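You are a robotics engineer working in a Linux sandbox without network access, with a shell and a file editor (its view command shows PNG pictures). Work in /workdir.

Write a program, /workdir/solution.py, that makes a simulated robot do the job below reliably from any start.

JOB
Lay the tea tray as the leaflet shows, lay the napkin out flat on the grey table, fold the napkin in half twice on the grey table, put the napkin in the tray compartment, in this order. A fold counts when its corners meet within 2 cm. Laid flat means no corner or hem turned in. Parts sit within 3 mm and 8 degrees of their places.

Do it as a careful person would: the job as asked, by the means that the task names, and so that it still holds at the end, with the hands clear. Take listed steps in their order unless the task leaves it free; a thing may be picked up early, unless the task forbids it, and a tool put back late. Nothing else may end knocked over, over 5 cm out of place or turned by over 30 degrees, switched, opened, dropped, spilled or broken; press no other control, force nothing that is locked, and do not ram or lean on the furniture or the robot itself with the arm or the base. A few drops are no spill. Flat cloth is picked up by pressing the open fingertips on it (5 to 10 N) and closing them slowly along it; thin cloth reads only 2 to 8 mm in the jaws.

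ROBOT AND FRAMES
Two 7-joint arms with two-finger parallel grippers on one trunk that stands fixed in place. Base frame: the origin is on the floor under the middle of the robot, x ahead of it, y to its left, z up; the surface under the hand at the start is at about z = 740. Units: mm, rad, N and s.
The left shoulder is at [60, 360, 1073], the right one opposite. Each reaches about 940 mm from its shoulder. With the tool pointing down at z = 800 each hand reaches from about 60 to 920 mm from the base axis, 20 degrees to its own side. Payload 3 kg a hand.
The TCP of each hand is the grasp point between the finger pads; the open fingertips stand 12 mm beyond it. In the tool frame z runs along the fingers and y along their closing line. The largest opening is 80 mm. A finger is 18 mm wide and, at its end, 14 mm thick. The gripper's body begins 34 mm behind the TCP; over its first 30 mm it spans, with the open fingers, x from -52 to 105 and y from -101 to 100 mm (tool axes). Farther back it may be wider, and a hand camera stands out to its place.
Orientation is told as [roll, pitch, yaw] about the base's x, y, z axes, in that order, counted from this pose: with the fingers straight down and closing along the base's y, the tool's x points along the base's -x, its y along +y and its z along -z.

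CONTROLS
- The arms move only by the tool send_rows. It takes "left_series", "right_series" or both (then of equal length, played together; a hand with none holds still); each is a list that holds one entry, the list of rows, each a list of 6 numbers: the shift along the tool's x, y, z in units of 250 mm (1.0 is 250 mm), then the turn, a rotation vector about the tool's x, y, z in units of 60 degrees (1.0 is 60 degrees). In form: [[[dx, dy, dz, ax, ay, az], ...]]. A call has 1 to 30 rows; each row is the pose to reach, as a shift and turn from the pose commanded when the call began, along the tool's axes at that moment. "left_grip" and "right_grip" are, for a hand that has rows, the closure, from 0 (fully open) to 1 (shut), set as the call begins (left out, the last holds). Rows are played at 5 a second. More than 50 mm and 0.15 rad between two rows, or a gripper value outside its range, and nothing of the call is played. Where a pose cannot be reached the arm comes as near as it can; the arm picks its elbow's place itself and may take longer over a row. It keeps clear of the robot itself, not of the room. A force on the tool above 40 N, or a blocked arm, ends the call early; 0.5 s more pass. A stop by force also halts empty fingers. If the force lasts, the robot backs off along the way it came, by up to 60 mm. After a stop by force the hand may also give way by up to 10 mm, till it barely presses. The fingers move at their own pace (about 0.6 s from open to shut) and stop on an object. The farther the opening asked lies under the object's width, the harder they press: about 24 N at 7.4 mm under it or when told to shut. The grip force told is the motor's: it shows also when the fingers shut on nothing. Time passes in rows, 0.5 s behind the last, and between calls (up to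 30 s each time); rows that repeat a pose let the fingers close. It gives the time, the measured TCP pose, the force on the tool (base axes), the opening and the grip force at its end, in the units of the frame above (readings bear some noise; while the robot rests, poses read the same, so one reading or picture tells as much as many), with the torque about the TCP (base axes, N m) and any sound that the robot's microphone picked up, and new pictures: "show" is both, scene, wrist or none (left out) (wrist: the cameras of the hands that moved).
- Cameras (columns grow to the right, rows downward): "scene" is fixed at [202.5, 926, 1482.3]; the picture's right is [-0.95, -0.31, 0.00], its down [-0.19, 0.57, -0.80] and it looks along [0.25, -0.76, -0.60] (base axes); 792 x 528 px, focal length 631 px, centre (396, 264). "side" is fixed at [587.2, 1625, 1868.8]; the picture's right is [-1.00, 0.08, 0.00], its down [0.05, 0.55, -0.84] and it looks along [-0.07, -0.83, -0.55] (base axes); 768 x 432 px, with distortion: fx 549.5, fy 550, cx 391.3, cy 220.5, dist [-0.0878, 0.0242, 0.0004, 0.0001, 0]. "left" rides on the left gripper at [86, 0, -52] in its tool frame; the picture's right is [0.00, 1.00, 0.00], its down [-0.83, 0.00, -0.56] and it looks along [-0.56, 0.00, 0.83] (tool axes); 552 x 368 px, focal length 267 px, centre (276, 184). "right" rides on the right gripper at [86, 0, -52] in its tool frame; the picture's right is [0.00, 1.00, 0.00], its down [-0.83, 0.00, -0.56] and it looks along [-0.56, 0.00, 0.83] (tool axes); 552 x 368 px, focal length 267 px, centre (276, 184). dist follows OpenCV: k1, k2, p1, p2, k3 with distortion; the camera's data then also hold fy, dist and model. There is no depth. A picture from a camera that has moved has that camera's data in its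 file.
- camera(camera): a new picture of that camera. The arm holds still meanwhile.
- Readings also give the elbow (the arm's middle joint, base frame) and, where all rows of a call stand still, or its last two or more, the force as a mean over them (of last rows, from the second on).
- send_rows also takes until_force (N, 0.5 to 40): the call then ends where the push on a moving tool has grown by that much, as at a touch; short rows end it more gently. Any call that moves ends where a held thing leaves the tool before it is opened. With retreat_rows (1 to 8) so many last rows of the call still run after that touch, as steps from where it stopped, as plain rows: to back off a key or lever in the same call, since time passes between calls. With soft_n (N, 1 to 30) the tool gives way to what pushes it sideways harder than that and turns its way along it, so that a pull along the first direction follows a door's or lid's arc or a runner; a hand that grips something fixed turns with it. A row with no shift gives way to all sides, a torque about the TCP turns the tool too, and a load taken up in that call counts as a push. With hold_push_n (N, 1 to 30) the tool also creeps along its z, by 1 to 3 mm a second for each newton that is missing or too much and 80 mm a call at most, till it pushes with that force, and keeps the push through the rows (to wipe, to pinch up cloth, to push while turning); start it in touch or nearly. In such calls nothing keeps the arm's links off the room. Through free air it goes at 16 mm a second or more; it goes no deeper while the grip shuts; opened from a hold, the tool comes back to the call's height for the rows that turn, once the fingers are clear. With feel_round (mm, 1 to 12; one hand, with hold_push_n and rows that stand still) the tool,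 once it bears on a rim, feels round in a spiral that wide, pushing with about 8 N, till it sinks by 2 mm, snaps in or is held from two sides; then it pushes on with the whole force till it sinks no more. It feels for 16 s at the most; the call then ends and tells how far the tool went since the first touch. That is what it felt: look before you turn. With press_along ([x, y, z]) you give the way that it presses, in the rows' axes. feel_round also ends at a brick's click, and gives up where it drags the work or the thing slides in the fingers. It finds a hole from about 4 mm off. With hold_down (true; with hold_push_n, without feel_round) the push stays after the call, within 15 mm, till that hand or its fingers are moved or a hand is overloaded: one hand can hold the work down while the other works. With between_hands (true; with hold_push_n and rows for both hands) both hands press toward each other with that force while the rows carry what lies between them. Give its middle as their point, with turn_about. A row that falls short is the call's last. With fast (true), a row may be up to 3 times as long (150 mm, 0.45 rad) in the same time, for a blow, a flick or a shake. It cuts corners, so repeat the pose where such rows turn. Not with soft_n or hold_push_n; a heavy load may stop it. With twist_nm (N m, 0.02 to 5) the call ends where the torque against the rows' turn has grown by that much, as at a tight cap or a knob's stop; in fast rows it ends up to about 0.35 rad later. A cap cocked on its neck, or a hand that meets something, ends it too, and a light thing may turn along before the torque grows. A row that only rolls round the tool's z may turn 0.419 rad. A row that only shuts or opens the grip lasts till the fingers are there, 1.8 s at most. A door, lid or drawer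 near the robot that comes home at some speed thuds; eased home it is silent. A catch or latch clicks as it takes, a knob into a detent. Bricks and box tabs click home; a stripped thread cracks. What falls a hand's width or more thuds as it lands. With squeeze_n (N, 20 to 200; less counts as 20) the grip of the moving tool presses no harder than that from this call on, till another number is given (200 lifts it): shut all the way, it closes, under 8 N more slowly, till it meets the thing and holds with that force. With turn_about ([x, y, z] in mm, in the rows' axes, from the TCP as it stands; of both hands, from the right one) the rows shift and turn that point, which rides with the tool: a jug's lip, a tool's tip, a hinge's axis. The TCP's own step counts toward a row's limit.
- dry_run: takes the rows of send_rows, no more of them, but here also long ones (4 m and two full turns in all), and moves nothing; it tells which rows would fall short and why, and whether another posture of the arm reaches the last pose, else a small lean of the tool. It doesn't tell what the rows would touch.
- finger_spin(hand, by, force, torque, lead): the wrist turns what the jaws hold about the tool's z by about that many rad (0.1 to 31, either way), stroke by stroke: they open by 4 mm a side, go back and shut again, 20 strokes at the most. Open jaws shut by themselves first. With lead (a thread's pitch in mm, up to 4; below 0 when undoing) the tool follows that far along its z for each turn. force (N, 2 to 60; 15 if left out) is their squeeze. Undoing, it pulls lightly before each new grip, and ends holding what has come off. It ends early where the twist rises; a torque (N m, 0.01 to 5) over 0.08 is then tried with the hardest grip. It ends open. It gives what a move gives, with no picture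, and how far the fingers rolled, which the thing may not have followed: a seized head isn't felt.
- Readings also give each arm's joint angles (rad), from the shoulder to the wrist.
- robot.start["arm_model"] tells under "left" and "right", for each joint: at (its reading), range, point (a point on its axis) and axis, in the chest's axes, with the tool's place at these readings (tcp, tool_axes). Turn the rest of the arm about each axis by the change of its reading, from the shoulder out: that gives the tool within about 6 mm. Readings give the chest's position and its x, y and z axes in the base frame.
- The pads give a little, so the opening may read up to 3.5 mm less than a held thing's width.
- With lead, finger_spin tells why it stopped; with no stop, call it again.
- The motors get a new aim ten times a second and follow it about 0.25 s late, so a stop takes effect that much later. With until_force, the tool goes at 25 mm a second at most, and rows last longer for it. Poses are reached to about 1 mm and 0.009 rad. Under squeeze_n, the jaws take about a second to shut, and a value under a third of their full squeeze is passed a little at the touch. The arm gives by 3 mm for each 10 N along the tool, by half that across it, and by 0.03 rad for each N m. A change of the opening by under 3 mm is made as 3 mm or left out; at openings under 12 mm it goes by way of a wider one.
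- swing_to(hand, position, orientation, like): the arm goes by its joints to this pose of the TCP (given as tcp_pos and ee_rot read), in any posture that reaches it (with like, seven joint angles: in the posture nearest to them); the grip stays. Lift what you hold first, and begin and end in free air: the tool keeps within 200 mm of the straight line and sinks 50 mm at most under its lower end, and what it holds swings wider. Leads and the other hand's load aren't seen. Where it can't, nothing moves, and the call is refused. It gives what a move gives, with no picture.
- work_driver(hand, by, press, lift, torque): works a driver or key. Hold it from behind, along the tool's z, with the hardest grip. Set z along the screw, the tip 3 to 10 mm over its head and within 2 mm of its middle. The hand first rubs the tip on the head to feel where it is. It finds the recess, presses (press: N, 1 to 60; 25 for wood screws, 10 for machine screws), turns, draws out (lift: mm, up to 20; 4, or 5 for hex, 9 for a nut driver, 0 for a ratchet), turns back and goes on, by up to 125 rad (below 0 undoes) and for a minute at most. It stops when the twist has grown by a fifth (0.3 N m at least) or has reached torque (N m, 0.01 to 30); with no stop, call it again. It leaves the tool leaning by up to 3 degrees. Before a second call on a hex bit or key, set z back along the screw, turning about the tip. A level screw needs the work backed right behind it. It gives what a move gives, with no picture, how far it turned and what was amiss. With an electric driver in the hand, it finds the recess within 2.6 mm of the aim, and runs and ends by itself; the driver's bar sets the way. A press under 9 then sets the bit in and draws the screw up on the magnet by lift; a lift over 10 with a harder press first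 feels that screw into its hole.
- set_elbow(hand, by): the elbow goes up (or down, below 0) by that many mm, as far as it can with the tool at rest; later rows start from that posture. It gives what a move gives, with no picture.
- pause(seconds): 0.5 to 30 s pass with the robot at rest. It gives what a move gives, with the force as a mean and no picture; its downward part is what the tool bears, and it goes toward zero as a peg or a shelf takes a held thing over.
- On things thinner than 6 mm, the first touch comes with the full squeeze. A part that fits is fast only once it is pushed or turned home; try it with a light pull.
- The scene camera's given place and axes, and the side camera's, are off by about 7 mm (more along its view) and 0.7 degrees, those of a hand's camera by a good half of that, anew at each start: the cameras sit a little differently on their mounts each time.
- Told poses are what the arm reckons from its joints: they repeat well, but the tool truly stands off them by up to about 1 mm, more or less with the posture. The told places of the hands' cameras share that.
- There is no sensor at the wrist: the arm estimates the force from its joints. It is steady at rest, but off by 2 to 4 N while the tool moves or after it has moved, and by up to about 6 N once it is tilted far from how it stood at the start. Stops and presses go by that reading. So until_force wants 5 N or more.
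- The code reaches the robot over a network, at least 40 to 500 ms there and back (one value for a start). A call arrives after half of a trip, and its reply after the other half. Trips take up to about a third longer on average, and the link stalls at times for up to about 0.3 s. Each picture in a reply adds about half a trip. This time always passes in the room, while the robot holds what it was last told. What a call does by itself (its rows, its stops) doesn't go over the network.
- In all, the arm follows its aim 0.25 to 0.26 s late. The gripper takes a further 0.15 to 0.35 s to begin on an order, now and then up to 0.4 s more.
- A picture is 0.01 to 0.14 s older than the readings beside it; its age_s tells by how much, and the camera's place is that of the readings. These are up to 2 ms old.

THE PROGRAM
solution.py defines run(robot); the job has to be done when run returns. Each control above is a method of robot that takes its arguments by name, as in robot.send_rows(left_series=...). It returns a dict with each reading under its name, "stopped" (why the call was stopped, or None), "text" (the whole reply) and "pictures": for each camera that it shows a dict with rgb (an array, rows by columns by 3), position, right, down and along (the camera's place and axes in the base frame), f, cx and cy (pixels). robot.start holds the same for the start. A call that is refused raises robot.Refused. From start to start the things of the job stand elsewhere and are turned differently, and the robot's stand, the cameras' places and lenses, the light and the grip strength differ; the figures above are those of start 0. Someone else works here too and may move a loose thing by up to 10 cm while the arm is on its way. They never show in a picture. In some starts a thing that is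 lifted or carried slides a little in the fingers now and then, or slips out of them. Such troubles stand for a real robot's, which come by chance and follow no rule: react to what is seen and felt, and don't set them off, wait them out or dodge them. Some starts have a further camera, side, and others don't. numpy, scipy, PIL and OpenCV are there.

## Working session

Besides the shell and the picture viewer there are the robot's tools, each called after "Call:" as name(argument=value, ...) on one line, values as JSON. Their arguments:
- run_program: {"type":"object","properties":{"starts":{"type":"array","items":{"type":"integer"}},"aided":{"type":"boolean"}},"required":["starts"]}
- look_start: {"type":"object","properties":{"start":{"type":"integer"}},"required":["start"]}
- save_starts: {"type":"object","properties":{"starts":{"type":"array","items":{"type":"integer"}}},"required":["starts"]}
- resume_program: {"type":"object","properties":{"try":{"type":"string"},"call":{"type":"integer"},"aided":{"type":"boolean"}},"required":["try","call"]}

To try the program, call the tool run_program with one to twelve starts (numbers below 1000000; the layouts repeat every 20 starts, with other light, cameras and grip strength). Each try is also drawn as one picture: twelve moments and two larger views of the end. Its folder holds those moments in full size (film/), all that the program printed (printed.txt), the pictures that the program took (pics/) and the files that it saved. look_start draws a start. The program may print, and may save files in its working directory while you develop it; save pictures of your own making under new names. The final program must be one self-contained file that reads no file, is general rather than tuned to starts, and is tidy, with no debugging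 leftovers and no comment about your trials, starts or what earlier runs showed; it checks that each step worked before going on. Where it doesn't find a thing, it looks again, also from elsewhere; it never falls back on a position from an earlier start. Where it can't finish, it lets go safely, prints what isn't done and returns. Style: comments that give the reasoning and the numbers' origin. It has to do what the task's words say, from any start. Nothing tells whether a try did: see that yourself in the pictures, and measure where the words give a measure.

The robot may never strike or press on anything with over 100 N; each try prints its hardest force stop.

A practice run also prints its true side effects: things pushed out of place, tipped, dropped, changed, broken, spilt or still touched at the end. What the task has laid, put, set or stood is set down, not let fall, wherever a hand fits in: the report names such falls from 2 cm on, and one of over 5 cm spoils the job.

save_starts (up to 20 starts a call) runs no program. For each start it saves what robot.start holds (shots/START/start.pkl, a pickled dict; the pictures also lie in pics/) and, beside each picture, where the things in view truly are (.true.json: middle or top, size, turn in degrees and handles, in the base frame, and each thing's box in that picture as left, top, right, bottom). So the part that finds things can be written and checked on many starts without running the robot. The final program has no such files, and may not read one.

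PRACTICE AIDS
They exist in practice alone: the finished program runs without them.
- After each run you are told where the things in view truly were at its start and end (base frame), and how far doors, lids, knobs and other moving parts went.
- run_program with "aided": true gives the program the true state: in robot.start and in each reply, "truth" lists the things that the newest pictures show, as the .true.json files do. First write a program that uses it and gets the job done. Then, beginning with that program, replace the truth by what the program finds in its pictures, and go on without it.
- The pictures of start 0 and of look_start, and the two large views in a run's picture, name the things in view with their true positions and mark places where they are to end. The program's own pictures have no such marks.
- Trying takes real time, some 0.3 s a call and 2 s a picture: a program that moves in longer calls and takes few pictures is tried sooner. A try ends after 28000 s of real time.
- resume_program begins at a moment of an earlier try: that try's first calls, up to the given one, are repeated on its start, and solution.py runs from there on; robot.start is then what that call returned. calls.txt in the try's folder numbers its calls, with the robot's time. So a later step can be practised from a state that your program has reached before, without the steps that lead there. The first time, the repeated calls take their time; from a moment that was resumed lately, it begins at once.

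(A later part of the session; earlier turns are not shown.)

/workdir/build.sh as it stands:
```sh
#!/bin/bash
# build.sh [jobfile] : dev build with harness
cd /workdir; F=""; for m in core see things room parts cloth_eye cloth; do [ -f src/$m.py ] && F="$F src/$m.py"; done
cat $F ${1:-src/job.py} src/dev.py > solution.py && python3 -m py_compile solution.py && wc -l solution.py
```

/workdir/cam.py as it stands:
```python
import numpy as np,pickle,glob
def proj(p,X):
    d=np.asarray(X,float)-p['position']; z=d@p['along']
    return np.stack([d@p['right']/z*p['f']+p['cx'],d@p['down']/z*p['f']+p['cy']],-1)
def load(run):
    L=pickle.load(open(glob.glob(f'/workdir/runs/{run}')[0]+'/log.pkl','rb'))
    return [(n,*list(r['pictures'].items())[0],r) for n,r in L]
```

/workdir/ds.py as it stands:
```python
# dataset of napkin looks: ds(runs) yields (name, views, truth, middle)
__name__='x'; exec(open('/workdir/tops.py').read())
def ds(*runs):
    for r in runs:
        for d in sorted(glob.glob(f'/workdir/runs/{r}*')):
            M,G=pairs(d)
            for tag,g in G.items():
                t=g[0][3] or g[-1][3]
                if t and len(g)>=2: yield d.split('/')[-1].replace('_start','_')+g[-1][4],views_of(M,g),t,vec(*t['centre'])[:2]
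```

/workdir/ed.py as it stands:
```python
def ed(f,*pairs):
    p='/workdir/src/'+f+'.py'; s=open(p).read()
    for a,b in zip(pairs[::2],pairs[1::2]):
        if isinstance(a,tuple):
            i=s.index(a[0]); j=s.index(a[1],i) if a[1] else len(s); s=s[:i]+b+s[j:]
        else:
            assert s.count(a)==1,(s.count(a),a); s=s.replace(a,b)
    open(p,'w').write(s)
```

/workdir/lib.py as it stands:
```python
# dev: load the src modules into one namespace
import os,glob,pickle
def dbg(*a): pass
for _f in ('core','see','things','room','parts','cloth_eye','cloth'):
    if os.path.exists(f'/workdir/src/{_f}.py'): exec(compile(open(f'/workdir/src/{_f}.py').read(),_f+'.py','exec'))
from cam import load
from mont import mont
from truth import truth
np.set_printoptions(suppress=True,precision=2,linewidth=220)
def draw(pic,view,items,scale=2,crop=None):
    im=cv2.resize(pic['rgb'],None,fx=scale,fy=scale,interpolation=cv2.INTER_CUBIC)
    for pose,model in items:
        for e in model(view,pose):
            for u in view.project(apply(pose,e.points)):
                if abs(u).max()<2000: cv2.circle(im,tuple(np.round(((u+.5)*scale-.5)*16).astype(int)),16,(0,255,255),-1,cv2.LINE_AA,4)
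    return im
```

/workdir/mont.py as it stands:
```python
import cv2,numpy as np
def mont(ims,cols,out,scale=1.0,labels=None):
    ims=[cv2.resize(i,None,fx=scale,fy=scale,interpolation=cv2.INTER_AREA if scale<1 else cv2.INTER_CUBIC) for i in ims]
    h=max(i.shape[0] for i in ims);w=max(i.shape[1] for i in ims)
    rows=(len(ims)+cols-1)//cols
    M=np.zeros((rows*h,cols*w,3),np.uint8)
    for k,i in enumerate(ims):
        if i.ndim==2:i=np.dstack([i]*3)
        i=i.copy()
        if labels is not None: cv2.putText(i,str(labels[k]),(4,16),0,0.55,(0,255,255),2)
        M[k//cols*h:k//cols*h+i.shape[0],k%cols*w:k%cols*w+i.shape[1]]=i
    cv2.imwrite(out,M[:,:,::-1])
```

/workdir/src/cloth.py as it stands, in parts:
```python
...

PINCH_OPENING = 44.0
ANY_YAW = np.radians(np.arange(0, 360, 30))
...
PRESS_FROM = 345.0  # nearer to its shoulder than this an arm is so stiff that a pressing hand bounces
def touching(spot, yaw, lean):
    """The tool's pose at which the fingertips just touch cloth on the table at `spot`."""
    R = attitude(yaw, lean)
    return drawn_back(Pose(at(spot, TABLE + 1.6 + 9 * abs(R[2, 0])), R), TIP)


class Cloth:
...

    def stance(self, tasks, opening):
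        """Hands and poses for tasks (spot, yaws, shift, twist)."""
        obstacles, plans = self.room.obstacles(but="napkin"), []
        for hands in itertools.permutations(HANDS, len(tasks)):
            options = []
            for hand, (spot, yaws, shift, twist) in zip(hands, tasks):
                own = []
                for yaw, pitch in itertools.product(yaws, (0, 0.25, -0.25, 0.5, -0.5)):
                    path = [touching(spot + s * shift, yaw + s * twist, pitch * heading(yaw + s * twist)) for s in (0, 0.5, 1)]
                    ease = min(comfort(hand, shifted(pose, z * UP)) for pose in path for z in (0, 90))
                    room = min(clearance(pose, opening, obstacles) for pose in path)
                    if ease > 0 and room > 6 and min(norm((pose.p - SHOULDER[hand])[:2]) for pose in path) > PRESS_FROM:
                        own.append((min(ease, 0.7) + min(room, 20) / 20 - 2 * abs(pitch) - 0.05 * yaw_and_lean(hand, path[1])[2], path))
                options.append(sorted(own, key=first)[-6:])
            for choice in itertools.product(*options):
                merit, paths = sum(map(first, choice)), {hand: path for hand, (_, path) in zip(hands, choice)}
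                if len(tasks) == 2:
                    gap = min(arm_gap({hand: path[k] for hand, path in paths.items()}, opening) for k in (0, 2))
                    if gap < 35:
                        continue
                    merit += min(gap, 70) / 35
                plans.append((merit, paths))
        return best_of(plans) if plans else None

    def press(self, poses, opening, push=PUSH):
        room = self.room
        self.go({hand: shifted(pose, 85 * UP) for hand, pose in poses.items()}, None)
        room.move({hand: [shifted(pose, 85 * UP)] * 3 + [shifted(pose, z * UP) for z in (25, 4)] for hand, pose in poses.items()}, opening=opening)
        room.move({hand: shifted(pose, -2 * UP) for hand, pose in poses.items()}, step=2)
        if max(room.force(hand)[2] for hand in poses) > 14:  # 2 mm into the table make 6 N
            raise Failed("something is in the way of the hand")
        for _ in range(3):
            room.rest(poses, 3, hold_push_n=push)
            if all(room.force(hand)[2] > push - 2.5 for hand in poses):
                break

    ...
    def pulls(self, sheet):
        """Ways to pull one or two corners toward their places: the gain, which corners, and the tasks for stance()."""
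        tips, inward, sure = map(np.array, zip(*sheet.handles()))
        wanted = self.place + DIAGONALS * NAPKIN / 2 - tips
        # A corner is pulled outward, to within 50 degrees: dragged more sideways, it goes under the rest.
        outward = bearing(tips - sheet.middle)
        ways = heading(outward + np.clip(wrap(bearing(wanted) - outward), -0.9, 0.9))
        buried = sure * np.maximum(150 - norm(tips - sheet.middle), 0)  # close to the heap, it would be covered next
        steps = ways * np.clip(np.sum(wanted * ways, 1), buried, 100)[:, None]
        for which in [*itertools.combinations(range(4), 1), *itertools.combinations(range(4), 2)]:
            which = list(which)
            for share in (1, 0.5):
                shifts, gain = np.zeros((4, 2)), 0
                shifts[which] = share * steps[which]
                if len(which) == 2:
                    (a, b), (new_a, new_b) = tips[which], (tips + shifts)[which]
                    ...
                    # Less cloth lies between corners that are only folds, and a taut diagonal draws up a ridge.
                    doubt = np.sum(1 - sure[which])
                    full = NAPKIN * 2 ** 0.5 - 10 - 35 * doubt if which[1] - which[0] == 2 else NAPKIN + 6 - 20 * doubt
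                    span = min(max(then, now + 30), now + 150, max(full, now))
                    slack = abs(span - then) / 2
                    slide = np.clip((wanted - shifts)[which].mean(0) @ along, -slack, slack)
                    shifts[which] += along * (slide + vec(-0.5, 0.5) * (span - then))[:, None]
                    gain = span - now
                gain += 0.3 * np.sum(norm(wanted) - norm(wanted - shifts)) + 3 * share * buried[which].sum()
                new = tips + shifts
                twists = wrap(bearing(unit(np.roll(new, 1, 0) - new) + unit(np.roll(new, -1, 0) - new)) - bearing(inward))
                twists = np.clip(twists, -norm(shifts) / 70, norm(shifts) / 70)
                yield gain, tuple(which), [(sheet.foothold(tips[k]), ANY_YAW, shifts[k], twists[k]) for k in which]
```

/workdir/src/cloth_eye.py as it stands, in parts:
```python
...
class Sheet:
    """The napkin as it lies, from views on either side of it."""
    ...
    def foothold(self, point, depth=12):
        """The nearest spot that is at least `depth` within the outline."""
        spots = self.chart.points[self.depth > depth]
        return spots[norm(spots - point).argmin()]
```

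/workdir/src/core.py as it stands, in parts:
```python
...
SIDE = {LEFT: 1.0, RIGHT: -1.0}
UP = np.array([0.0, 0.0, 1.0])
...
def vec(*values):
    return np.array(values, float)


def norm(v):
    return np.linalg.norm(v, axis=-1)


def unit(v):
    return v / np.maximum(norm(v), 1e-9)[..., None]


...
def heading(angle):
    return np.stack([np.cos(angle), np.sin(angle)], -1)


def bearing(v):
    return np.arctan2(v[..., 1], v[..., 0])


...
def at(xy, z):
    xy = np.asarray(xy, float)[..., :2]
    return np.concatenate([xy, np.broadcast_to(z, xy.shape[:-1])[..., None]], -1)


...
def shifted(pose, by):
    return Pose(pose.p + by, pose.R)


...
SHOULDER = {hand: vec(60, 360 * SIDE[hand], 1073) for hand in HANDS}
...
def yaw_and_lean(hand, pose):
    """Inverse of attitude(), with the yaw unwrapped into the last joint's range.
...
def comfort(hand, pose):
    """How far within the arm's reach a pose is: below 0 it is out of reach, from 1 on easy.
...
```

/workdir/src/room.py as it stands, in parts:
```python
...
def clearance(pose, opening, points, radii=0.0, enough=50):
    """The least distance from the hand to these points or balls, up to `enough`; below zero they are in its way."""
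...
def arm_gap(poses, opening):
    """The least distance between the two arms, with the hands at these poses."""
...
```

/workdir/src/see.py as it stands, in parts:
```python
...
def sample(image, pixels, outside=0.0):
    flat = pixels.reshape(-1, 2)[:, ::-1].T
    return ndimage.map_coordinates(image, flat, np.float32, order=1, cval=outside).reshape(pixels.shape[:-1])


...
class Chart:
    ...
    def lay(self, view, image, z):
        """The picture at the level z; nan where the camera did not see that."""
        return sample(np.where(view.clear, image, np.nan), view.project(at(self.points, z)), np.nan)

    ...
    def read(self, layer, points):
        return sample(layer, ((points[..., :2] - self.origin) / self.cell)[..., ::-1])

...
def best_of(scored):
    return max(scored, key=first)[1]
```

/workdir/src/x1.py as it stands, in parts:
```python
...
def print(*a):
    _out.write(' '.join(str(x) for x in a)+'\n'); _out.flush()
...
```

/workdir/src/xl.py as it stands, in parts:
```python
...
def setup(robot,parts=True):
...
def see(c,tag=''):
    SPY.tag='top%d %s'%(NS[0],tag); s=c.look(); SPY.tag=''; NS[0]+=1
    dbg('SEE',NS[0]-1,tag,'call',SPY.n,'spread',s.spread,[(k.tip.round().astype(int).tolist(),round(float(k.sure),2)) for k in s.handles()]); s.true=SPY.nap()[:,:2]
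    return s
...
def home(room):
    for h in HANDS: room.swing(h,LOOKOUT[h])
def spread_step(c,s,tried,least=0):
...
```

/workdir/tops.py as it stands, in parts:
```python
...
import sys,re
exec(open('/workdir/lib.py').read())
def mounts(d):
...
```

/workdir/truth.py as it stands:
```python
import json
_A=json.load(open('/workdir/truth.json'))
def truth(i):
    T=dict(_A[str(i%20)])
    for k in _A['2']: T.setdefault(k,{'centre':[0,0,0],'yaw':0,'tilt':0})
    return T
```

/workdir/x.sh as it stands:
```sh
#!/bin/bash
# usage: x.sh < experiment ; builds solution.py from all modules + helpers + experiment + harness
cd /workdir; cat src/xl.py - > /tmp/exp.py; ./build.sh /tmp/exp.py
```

```bash
cd /workdir; python3 - <<'E'
from ed import ed
ed('cloth',('    def stance','    def press'),'''    def postures(self, hand, task, opening):
        """The ways in which a hand can do a task, each with its merit: upright and at ease is best."""
        obstacles = self.room.obstacles(but="napkin")
        spots = task.spot + np.outer((0, 0.5, 1), task.shift)
        if norm(spots - SHOULDER[hand][:2]).min() < PRESS_FROM:
            return
        for yaw, pitch in itertools.product(task.yaws, (0, 0.25, -0.25, 0.5, -0.5)):
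            path = [touching(spot, angle, pitch * heading(angle)) for spot, angle in zip(spots, yaw + vec(0, 0.5, 1) * task.twist)]
            ease = min(comfort(hand, shifted(pose, z * UP)) for pose in path[::2] for z in (0, 90))
            if ease > 0 and (room := min(clearance(pose, opening, obstacles) for pose in path)) > 6:
                yield min(ease, 0.7) + min(room, 20) / 20 - 2 * abs(pitch) - 0.05 * yaw_and_lean(hand, path[1])[2], path

    def stance(self, tasks, opening):
        """For one or two tasks, the hands that do them and their paths; None if the arms cannot."""
        plans = []
        for hands in itertools.permutations(HANDS, len(tasks)):
            options = [list(self.postures(hand, task, opening)) for hand, task in zip(hands, tasks)]
            if len(tasks) == 1:
                plans += [(merit, {hands[0]: path}) for merit, path in options[0]]
            elif all(options):
                # Camera and wrist turn away from the other hand, by more and more till the arms are clear.
                aways = [at(unit(way * unit(tasks[0].spot - tasks[1].spot) + vec(0, 0.7 * SIDE[hand])), 0) for hand, way in zip(hands, (1, -1))]
                for urges in itertools.product((0.2, 3, 12), repeat=2):
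                    chosen = [max(own, key=lambda option: option[0] + away @ option[1][1].R @ vec(0.2, 0, -urge))
                              for own, away, urge in zip(options, aways, urges)]
                    paths = {hand: path for hand, (_, path) in zip(hands, chosen)}
                    gap = min(arm_gap({hand: path[k] for hand, path in paths.items()}, opening) for k in (0, 2))
                    if gap > 25:
                        plans.append((sum(map(first, chosen)) + min(gap, 60) / 30, paths))
        return best_of(plans) if plans else None

''','PINCH_OPENING = 44.0','''# What a hand is to do on the table: touch `spot` with one of `yaws`, then go by `shift` while it turns by `twist`.
Task = namedtuple("Task", "spot yaws shift twist")
PINCH_OPENING = 44.0''','[(sheet.foothold(tips[k])','[Task(sheet.foothold(tips[k])','+ 3 * share * buried','+ 5 * share * buried')
E
cat > /tmp/e1.py <<'E'
def run(robot):
    room,c=setup(robot); home(room); tried={}
    s=see(c)
    for i in range(8):
        t=spread_step(c,s,tried,3)
        if t is None: break
        s=see(c,t)
E
./x.sh < /tmp/e1.py
for s in 2 17; do python3 mock.py 030_$s; grep -E "PULL|MID|nost|FAILED" /tmp/m_start$s/out.txt | head -12| sed 's/np.float64//g'; done
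```

```text
1635 solution.py
calls 119 time 11 ok
MID [546.  86.] 33.3
PULL (0, 2) 203.1 ['left', 'right'] [([58.0, 82.0], (0.0)), ([-42.0, -75.0], (0.2))]
PULL (2, 3) 241.6 ['left', 'right'] [([-35.0, -94.0], (0.0)), ([83.0, -55.0], (0.1))]
PULL (0, 3) 128.3 ['left', 'right'] [([86.0, 48.0], (0.2)), ([97.0, -22.0], (-0.1))]
PULL (0, 1) 66 ['left', 'right'] [([90.0, 4.0], (-0.2)), ([57.0, 8.0], (-0.1))]
PULL (2, 3) 59 ['right', 'left'] [([60.0, -19.0], (0.1)), ([100.0, -6.0], (0.1))]
PULL (0, 2) 36.6 ['left', 'right'] [([93.0, 1.0], (-0.2)), ([47.0, 44.0], (0.0))]
PULL (0, 3) 36 ['left', 'right'] [([94.0, -3.0], (-0.1)), ([62.0, -4.0], (-0.0))]
PULL (0, 1) 35.4 ['left', 'right'] [([83.0, 2.0], (-0.2)), ([80.0, 40.0], (-0.3))]
calls 120 time 12 ok
MID [462.   8.] 25.4
  nostance (0, 2) 192.4
PULL (1, 3) 168.7 ['left', 'right'] [([-97.0, 24.0], (0.5)), ([47.0, -27.0], (0.8))]
PULL (0, 2) 152.1 ['left', 'right'] [([-6.0, 28.0], (-0.2)), ([-71.0, -71.0], (-0.3))]
PULL (2, 3) 167.5 ['left', 'right'] [([-31.0, -76.0], (0.1)), ([82.0, -57.0], (0.2))]
  nostance (1, 2) 58.2
PULL (0, 3) 55.5 ['left', 'right'] [([37.0, -20.0], (0.0)), ([41.0, -45.0], (-0.1))]
  nostance (1, 2) 78.1
  nostance (1, 2) 62.7
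PULL (0, 2) 58.2 ['left', 'right'] [([23.0, -31.0], (-0.1)), ([-2.0, -82.0], (0.6))]
  nostance (1, 2) 102.8
PULL (2, 3) 74.7 ['left', 'right'] [([19.0, -98.0], (1.2)), ([84.0, -23.0], (0.2))]
```

```bash
cd /workdir; sed -i 's/np.maximum(150 - norm(tips/np.maximum(165 - norm(tips/' src/cloth.py; ./x.sh < /tmp/e1.py
```

```text
1635 solution.py
```

Call:
run_program(starts=[2,4,13,14,17,18], aided=true)

```text
start 2: the program ran to its end; ended at 245 s after 155 calls; force stops 0; side effects: none; picture: runs/032_start2/film.png
truly, at the start (base frame, mm): tea tray middle [515.0, -254.0, 752.0], turned 79.0 degrees; clay teapot middle [615.0, 443.0, 779.0], turned 145.0 degrees; tea infuser middle [436.0, 505.0, 773.0], turned -90.0 degrees; teapot lid middle [485.0, 409.0, 763.0], turned -137.0 degrees; cup saucer middle [383.0, 351.0, 756.0], turned -161.0 degrees; tea cup middle [361.0, 426.0, 769.0], turned -144.0 degrees; napkin middle [503.0, 99.0, 762.0], its own corners [[417.0, 90.0, 741.0], [461.0, 169.0, 741.0], [540.0, 165.0, 741.0], [539.0, -22.0, 741.0]], 25% lying open; grey table top [635.0, 58.0, 740.0], turned 90.0 degrees; tray compartment top [569.0, -265.0, 748.0], turned 79.0 degrees; leaflet middle [841.0, 131.0, 873.0], turned -86.0 degrees; white parts board middle [483.0, 425.0, 744.0], turned -76.0 degrees
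truly, at the end (base frame, mm): tea tray middle [515.0, -254.0, 752.0], turned 79.0 degrees; clay teapot middle [615.0, 443.0, 779.0], turned 145.0 degrees; tea infuser middle [436.0, 505.0, 773.0], turned -90.0 degrees; teapot lid middle [485.0, 409.0, 763.0], turned -137.0 degrees; cup saucer middle [383.0, 351.0, 756.0], turned -161.0 degrees; tea cup middle [361.0, 426.0, 769.0], turned -144.0 degrees; napkin middle [541.0, 89.0, 741.0], its own corners [[382.0, -74.0, 741.0], [405.0, 216.0, 742.0], [694.0, 255.0, 746.0], [700.0, -68.0, 741.0]], 97% lying open; grey table top [635.0, 58.0, 740.0], turned 90.0 degrees; tray compartment top [569.0, -265.0, 748.0], turned 79.0 degrees; leaflet middle [841.0, 131.0, 873.0], turned -86.0 degrees; white parts board middle [483.0, 425.0, 744.0], turned -76.0 degrees

start 4: the program ran to its end; ended at 264 s after 138 calls; force stops 0; side effects: none; picture: runs/032_start4/film.png
truly, at the start (base frame, mm): tea tray middle [487.0, -267.0, 752.0], turned -155.0 degrees; clay teapot middle [574.0, 445.0, 779.0], turned -70.0 degrees; tea infuser middle [434.0, 510.0, 773.0], turned -89.0 degrees; teapot lid middle [435.0, 426.0, 763.0], turned -89.0 degrees; cup saucer middle [319.0, 388.0, 756.0], turned 29.0 degrees; tea cup middle [351.0, 514.0, 769.0], turned -89.0 degrees; napkin middle [508.0, 66.0, 761.0], its own corners [[414.0, 42.0, 741.0], [453.0, 141.0, 741.0], [524.0, 125.0, 743.0], [541.0, -47.0, 741.0]], 28% lying open; grey table top [585.0, 58.0, 740.0], turned 90.0 degrees; tray compartment top [464.0, -217.0, 748.0], turned -155.0 degrees; leaflet middle [809.0, 93.0, 873.0], turned -90.0 degrees
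truly, at the end (base frame, mm): tea tray middle [487.0, -267.0, 752.0], turned -155.0 degrees; clay teapot middle [574.0, 445.0, 779.0], turned -70.0 degrees; tea infuser middle [434.0, 510.0, 773.0], turned -89.0 degrees; teapot lid middle [435.0, 426.0, 763.0], turned -89.0 degrees; cup saucer middle [319.0, 388.0, 756.0], turned 29.0 degrees; tea cup middle [351.0, 514.0, 769.0], turned -89.0 degrees; napkin middle [526.0, 116.0, 741.0], its own corners [[366.0, -47.0, 741.0], [368.0, 273.0, 741.0], [686.0, 282.0, 742.0], [688.0, -42.0, 741.0]], 96% lying open; grey table top [585.0, 58.0, 740.0], turned 90.0 degrees; tray compartment top [464.0, -217.0, 748.0], turned -155.0 degrees; leaflet middle [809.0, 93.0, 873.0], turned -90.0 degrees; white parts board middle [449.0, 469.0, 744.0], turned -89.0 degrees

start 13: the program ran to its end; ended at 290 s after 154 calls; force stops 0; side effects: none; picture: runs/032_start13/film.png
truly, at the start (base frame, mm): tea tray middle [512.0, -479.0, 752.0], turned 5.0 degrees; clay teapot middle [593.0, 273.0, 776.0], turned 35.0 degrees; tea infuser middle [342.0, 188.0, 773.0], turned 162.0 degrees; teapot lid middle [436.0, 341.0, 761.0], turned -153.0 degrees; cup saucer middle [319.0, 268.0, 756.0], turned -97.0 degrees; tea cup middle [321.0, 371.0, 763.0], turned -172.0 degrees; napkin middle [526.0, -53.0, 757.0], its own corners [[439.0, -66.0, 741.0], [486.0, 32.0, 741.0], [578.0, 22.0, 747.0], [536.0, -169.0, 741.0]], 26% lying open; grey table top [585.0, -92.0, 740.0], turned 90.0 degrees; tray compartment top [516.0, -534.0, 748.0], turned 5.0 degrees; leaflet middle [770.0, -33.0, 873.0], turned -93.0 degrees; white parts board middle [435.0, 242.0, 744.0], turned -95.0 degrees
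truly, at the end (base frame, mm): tea tray middle [512.0, -479.0, 752.0], turned 5.0 degrees; clay teapot middle [593.0, 273.0, 776.0], turned 35.0 degrees; tea infuser middle [342.0, 188.0, 773.0], turned 162.0 degrees; teapot lid middle [436.0, 341.0, 761.0], turned -153.0 degrees; cup saucer middle [319.0, 268.0, 756.0], turned -97.0 degrees; tea cup middle [321.0, 371.0, 763.0], turned -172.0 degrees; napkin middle [476.0, -47.0, 742.0], its own corners [[314.0, -212.0, 741.0], [360.0, 95.0, 741.0], [632.0, 122.0, 741.0], [636.0, -204.0, 741.0]], 94% lying open; grey table top [585.0, -92.0, 740.0], turned 90.0 degrees; tray compartment top [516.0, -534.0, 748.0], turned 5.0 degrees; leaflet middle [770.0, -33.0, 873.0], turned -93.0 degrees; white parts board middle [435.0, 242.0, 744.0], turned -95.0 degrees

start 14: the program ran to its end; ended at 264 s after 155 calls; force stops 0; side effects: none; picture: runs/032_start14/film.png
truly, at the start (base frame, mm): tea tray middle [461.0, -254.0, 752.0], turned -140.0 degrees; clay teapot middle [557.0, 378.0, 776.0], turned 45.0 degrees; tea infuser middle [435.0, 451.0, 773.0], turned -4.0 degrees; teapot lid middle [304.0, 462.0, 763.0], turned -14.0 degrees; cup saucer middle [357.0, 383.0, 756.0], turned 85.0 degrees; tea cup middle [306.0, 591.0, 762.0], turned 98.0 degrees; napkin middle [465.0, 148.0, 761.0], its own corners [[376.0, 139.0, 741.0], [393.0, 242.0, 741.0], [484.0, 214.0, 741.0], [492.0, 15.0, 741.0]], 28% lying open; grey table top [585.0, 108.0, 740.0], turned 90.0 degrees; tray compartment top [426.0, -212.0, 748.0], turned -140.0 degrees; leaflet middle [822.0, 89.0, 873.0], turned -90.0 degrees; white parts board middle [437.0, 476.0, 744.0], turned -86.0 degrees
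truly, at the end (base frame, mm): tea tray middle [461.0, -254.0, 752.0], turned -140.0 degrees; clay teapot middle [549.0, 367.0, 775.0], turned 15.0 degrees; tea infuser middle [435.0, 451.0, 773.0], turned -4.0 degrees; teapot lid middle [304.0, 462.0, 763.0], turned -14.0 degrees; cup saucer middle [357.0, 383.0, 756.0], turned 85.0 degrees; tea cup middle [306.0, 591.0, 762.0], turned 98.0 degrees; napkin middle [558.0, 140.0, 742.0], its own corners [[390.0, -16.0, 741.0], [402.0, 296.0, 741.0], [705.0, 296.0, 745.0], [712.0, -14.0, 741.0]], 88% lying open; grey table top [585.0, 108.0, 740.0], turned 90.0 degrees; tray compartment top [426.0, -212.0, 748.0], turned -140.0 degrees; leaflet middle [824.0, 89.0, 873.0], turned -90.0 degrees; white parts board middle [437.0, 476.0, 744.0], turned -86.0 degrees

start 17: the program ran to its end; ended at 114 s after 60 calls; force stops 0; side effects: none; picture: runs/032_start17/film.png
truly, at the start (base frame, mm): tea tray middle [471.0, -337.0, 752.0], turned -73.0 degrees; clay teapot middle [577.0, 449.0, 779.0], turned 123.0 degrees; tea infuser middle [450.0, 445.0, 773.0], turned 44.0 degrees; teapot lid middle [533.0, 282.0, 763.0], turned 82.0 degrees; cup saucer middle [298.0, 273.0, 748.0], turned 162.0 degrees; tea cup middle [340.0, 421.0, 769.0], turned -66.0 degrees; napkin middle [511.0, 36.0, 759.0], its own corners [[425.0, 22.0, 741.0], [467.0, 114.0, 741.0], [571.0, 110.0, 741.0], [547.0, -93.0, 741.0]], 25% lying open; grey table top [585.0, 8.0, 740.0], turned 90.0 degrees; tray compartment top [419.0, -353.0, 748.0], turned -73.0 degrees; leaflet middle [752.0, 77.0, 873.0], turned -86.0 degrees; white parts board middle [470.0, 365.0, 744.0], turned -86.0 degrees
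truly, at the end (base frame, mm): tea tray middle [471.0, -337.0, 752.0], turned -73.0 degrees; clay teapot middle [577.0, 449.0, 779.0], turned 123.0 degrees; tea infuser middle [450.0, 445.0, 773.0], turned 44.0 degrees; teapot lid middle [533.0, 282.0, 763.0], turned 82.0 degrees; cup saucer middle [298.0, 273.0, 748.0], turned 162.0 degrees; tea cup middle [340.0, 421.0, 769.0], turned -66.0 degrees; napkin middle [458.0, -12.0, 747.0], its own corners [[284.0, -113.0, 741.0], [354.0, 106.0, 741.0], [621.0, 127.0, 744.0], [603.0, -141.0, 741.0]], 74% lying open; grey table top [585.0, 8.0, 740.0], turned 90.0 degrees; tray compartment top [419.0, -353.0, 748.0], turned -73.0 degrees; white parts board middle [470.0, 365.0, 744.0], turned -86.0 degrees
ot get to its goal")
<run_path>.Failed: the right hand does not get to its goal

start 18: the program ran to its end; ended at 267 s after 157 calls; force stops 0; side effects: none; picture: runs/032_start18/film.png
truly, at the start (base frame, mm): tea tray middle [530.0, -303.0, 752.0], turned 163.0 degrees; clay teapot middle [626.0, 449.0, 779.0], turned -149.0 degrees; tea infuser middle [468.0, 487.0, 773.0], turned -1.0 degrees; teapot lid middle [492.0, 337.0, 763.0], turned 88.0 degrees; cup saucer middle [415.0, 356.0, 756.0], turned -87.0 degrees; tea cup middle [337.0, 418.0, 763.0], turned -44.0 degrees; napkin middle [519.0, 101.0, 761.0], its own corners [[427.0, 98.0, 741.0], [463.0, 197.0, 741.0], [544.0, 165.0, 741.0], [595.0, -29.0, 741.0]], 28% lying open; grey table top [635.0, 58.0, 740.0], turned 90.0 degrees; tray compartment top [546.0, -250.0, 748.0], turned 163.0 degrees; leaflet middle [842.0, 113.0, 873.0], turned -84.0 degrees; white parts board middle [510.0, 406.0, 744.0], turned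 -87.0 degrees
truly, at the end (base frame, mm): tea tray middle [530.0, -303.0, 752.0], turned 163.0 degrees; clay teapot middle [626.0, 449.0, 779.0], turned -149.0 degrees; tea infuser middle [468.0, 487.0, 773.0], turned -1.0 degrees; teapot lid middle [492.0, 337.0, 763.0], turned 88.0 degrees; cup saucer middle [415.0, 356.0, 756.0], turned -87.0 degrees; tea cup middle [337.0, 418.0, 763.0], turned -44.0 degrees; napkin middle [532.0, 84.0, 741.0], its own corners [[374.0, -83.0, 741.0], [392.0, 213.0, 741.0], [690.0, 247.0, 742.0], [695.0, -66.0, 741.0]], 95% lying open; grey table top [635.0, 58.0, 740.0], turned 90.0 degrees; tray compartment top [546.0, -250.0, 748.0], turned 163.0 degrees; white parts board middle [510.0, 406.0, 744.0], turned -87.0 degrees; leaflet middle [842.0, 113.0, 873.0], turned -84.0 degrees
```

```bash
cd /workdir; cat > bad.sh <<'E'
#!/bin/bash
for d in runs/$1_start*; do grep -E "passed its|blocked|reach|FAILED|Error|Failed|REFUSED" $d/out.txt | sed "s/'like': \[[^]]*\]//; s/the force on the tool passed.*/40N/; s/approached as far as the arm can//; s/^/${d#*start}:/" | cut -c1-${2:-230}; done
E
chmod +x bad.sh; ./bad.sh 032; python3 tops.py 032 "" 1: 0.45
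```

```text
17:  #58 send_rows {'right_grip': 0.0}  R[313.4,-119.3,894.4][0.1,-0.17,1.38] w79.6 F[-2.0,-0.7,1.3] t112.7  {'right hand out of reach, ': 'row 6 (row 6: joint 5, 6, 7 at its end (1 is at the shoulder); short by 14.0 mm and 0.105 
17:  #59 swing_to REFUSED it found no way there; nothing moved
17:  #60 send_rows {'right_grip': 0.0}  R[313.6,-120.2,895.2][0.1,-0.17,1.36] w79.6 F[-1.6,-1.5,1.7] t114.2  {'right hand out of reach, ': 'row 2 (row 2: joint 6, 7 at its end (1 is at the shoulder); short by 13.0 mm and 0.105 rad
17:    raise Failed(f"the {hand} hand does not get to its goal")
17:<run_path>.Failed: the right hand does not get to its goal
```

View /workdir/v/a.jpg

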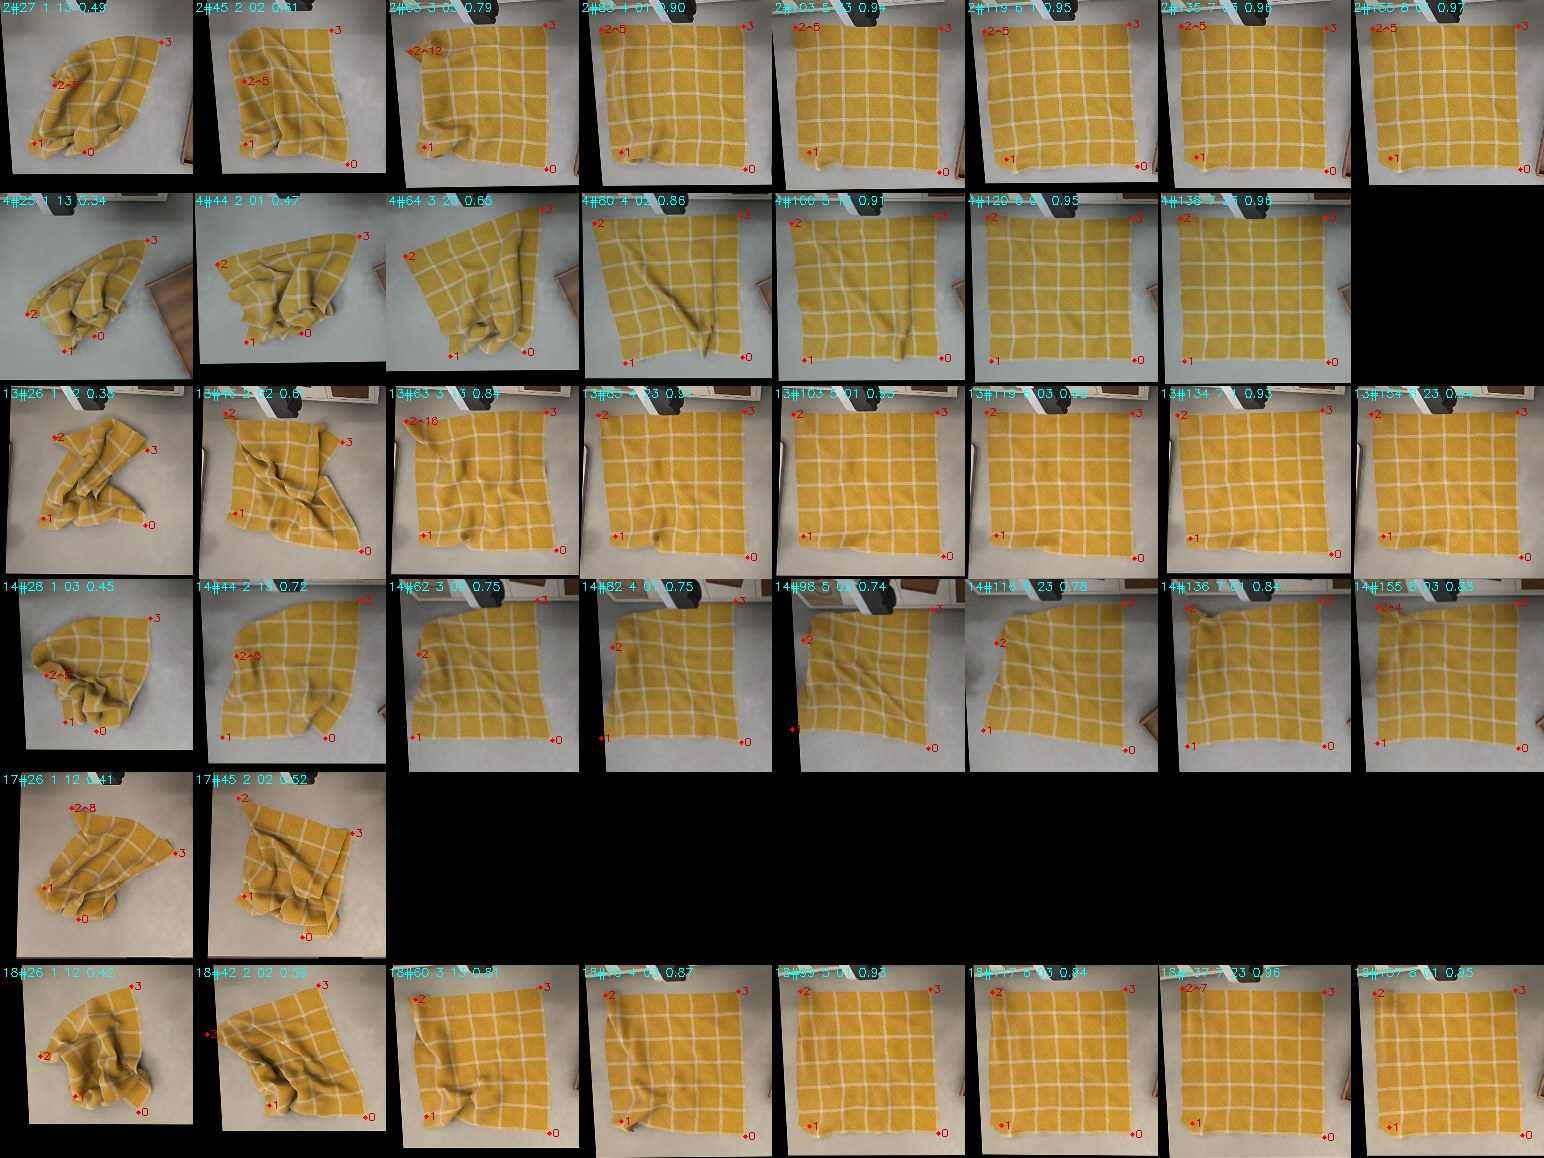

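```bash
cd /workdir; grep -E "#(4[6-9]|5[0-7]) " runs/032_start17/out.txt | sed "s/'like': \[[^]]*\]//" | cut -c1-170 | grep "R\["; cat > /tmp/a.py <<'E'
exec(open('/workdir/ds.py').read())
R=[]
for name,V,t,m in ds(*sys.argv[1:]):
    s=Sheet(V,m); C=vec(*t['own_corners']); O=s.outline
    sat=[s.chart.lay(v,v.saturation,741) for v in V]; pale=[np.clip(1-x/np.nanpercentile(x[s.mask],60),0,1) for x in sat]
    R.append((name,C,O,s.chart.origin,[p.astype(np.float16) for p in pale],np.packbits(s.mask),t['lies_open']))
pickle.dump(R,open('/tmp/ds.pkl','wb')); print(len(R))
E
python3 /tmp/a.py 032; cat > /tmp/b.py <<'E'
exec(open('/workdir/lib.py').read())
import warnings; warnings.simplefilter('ignore')
R=pickle.load(open('/tmp/ds.pkl','rb')); T=[];F=[]; seen=[]
for name,C,O,org,pale,mask,lo in R:
    a=np.roll(O,-14,0)-O; b=np.roll(O,14,0)-O; ang=(bearing(b)-bearing(a))%(2*np.pi)
    for i in np.flatnonzero((ang==ndimage.minimum_filter1d(ang,25,mode='wrap'))&(ang<2.35)):
        d=norm(C[:,:2]-O[i]); inw=bearing(a[i])+ang[i]/2; u,v=heading(inw+vec(-1,1)*np.pi/4); t=np.arange(-12,68)
        if any(n==name.split('#')[0] and norm(p-O[i])<8 for n,p in seen) or lo>.8 or (d.argmin()==3 and d.min()<5 and lo>.3): continue
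        seen.append((name.split('#')[0],O[i]))
        P=O[i]+t[:,None,None]*u+t[None,:,None]*v
        S=[sample(p.astype(np.float32),(P-org)[...,::-1]) for p in pale]
        im=np.nan_to_num(np.vstack([np.nanmedian(S,0),np.nanmin(S,0)])); im=np.repeat((im**.7*255).astype(np.uint8)[...,None],3,2)
        Q=((O-O[i])@np.array([v,u]).T+12); Q=Q[(Q>0).all(1)&(Q<79).all(1)][::3].round().astype(int); im[Q[:,1],Q[:,0]]=(0,255,0)
        cv2.putText(im,'%d:%d %s'%(d.argmin(),d.min(),name[4:]),(0,9),0,.33,(0,0,255),1)
        (T if d.min()<9 else F).append(im)
print(len(T),len(F)); z=np.zeros((160,80,3),np.uint8)
def blk(L): L=L[:54]; L=L+[z]*(-len(L)%18); return np.vstack([np.hstack(L[i:i+18]) for i in range(0,len(L),18)])
cv2.imwrite('/workdir/v/a.jpg',np.vstack([blk(T),np.zeros((10,1440,3),np.uint8),blk(F)]))
E
python3 /tmp/b.py
```

```text
  #47 swing_to {'hand': 'right', }  R[292.6,-5.9,890.0][-0.0,-0.25,0.52] w79.4 F[0.3,-1.5,-0.9] t89.0   rt117 
  #48 send_rows   R[292.5,-7.2,840.4][0.0,-0.25,0.52] w79.4 F[-0.1,-2.8,-1.1] t90.6   rt118 
  #51 send_rows {'right_grip': 1.0, 'left_grip': 1.0}  L[509.4,-90.4,759.6][0.0,0.25,0.52] w0.0 F[1.7,2.1,1.6] R[291.3,-6.3,759.8][0.0,-0.25,0.52] w0.0 F[-1.2,-1.6,0.7] t
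  #52 send_rows   L[509.5,-91.1,756.1][0.0,0.25,0.52] w0.0 F[0.4,2.3,7.2] R[292.6,-6.2,755.2][-0.0,-0.25,0.53] w0.0 F[-1.9,-3.4,11.5] t98.4   rt126 
  #53 send_rows {'hold_push_n': 6}  L[509.0,-90.9,756.2][0.0,0.25,0.52] w0.0 F[1.16,1.97,5.03] R[292.7,-6.1,755.2][-0.0,-0.25,0.53] w0.0 F[-1.21,-2.79,6.29] t99.8   rt129
  #54 send_rows {'hold_push_n': 6}  L[599.6,-129.6,756.1][-0.0,0.25,0.7] w0.0 F[-2.1,3.7,9.0] R[295.7,-101.5,755.4][-0.0,-0.25,1.87] w0.0 F[1.2,2.4,14.2] t102.7   rt136 
  #55 send_rows   L[599.4,-128.6,841.6][-0.0,0.25,0.7] w0.0 F[1.0,0.0,1.4] R[295.7,-102.4,841.3][-0.0,-0.25,1.87] w0.0 F[-1.0,-0.8,-1.7] t105.2   rt141 
47
56 49
```

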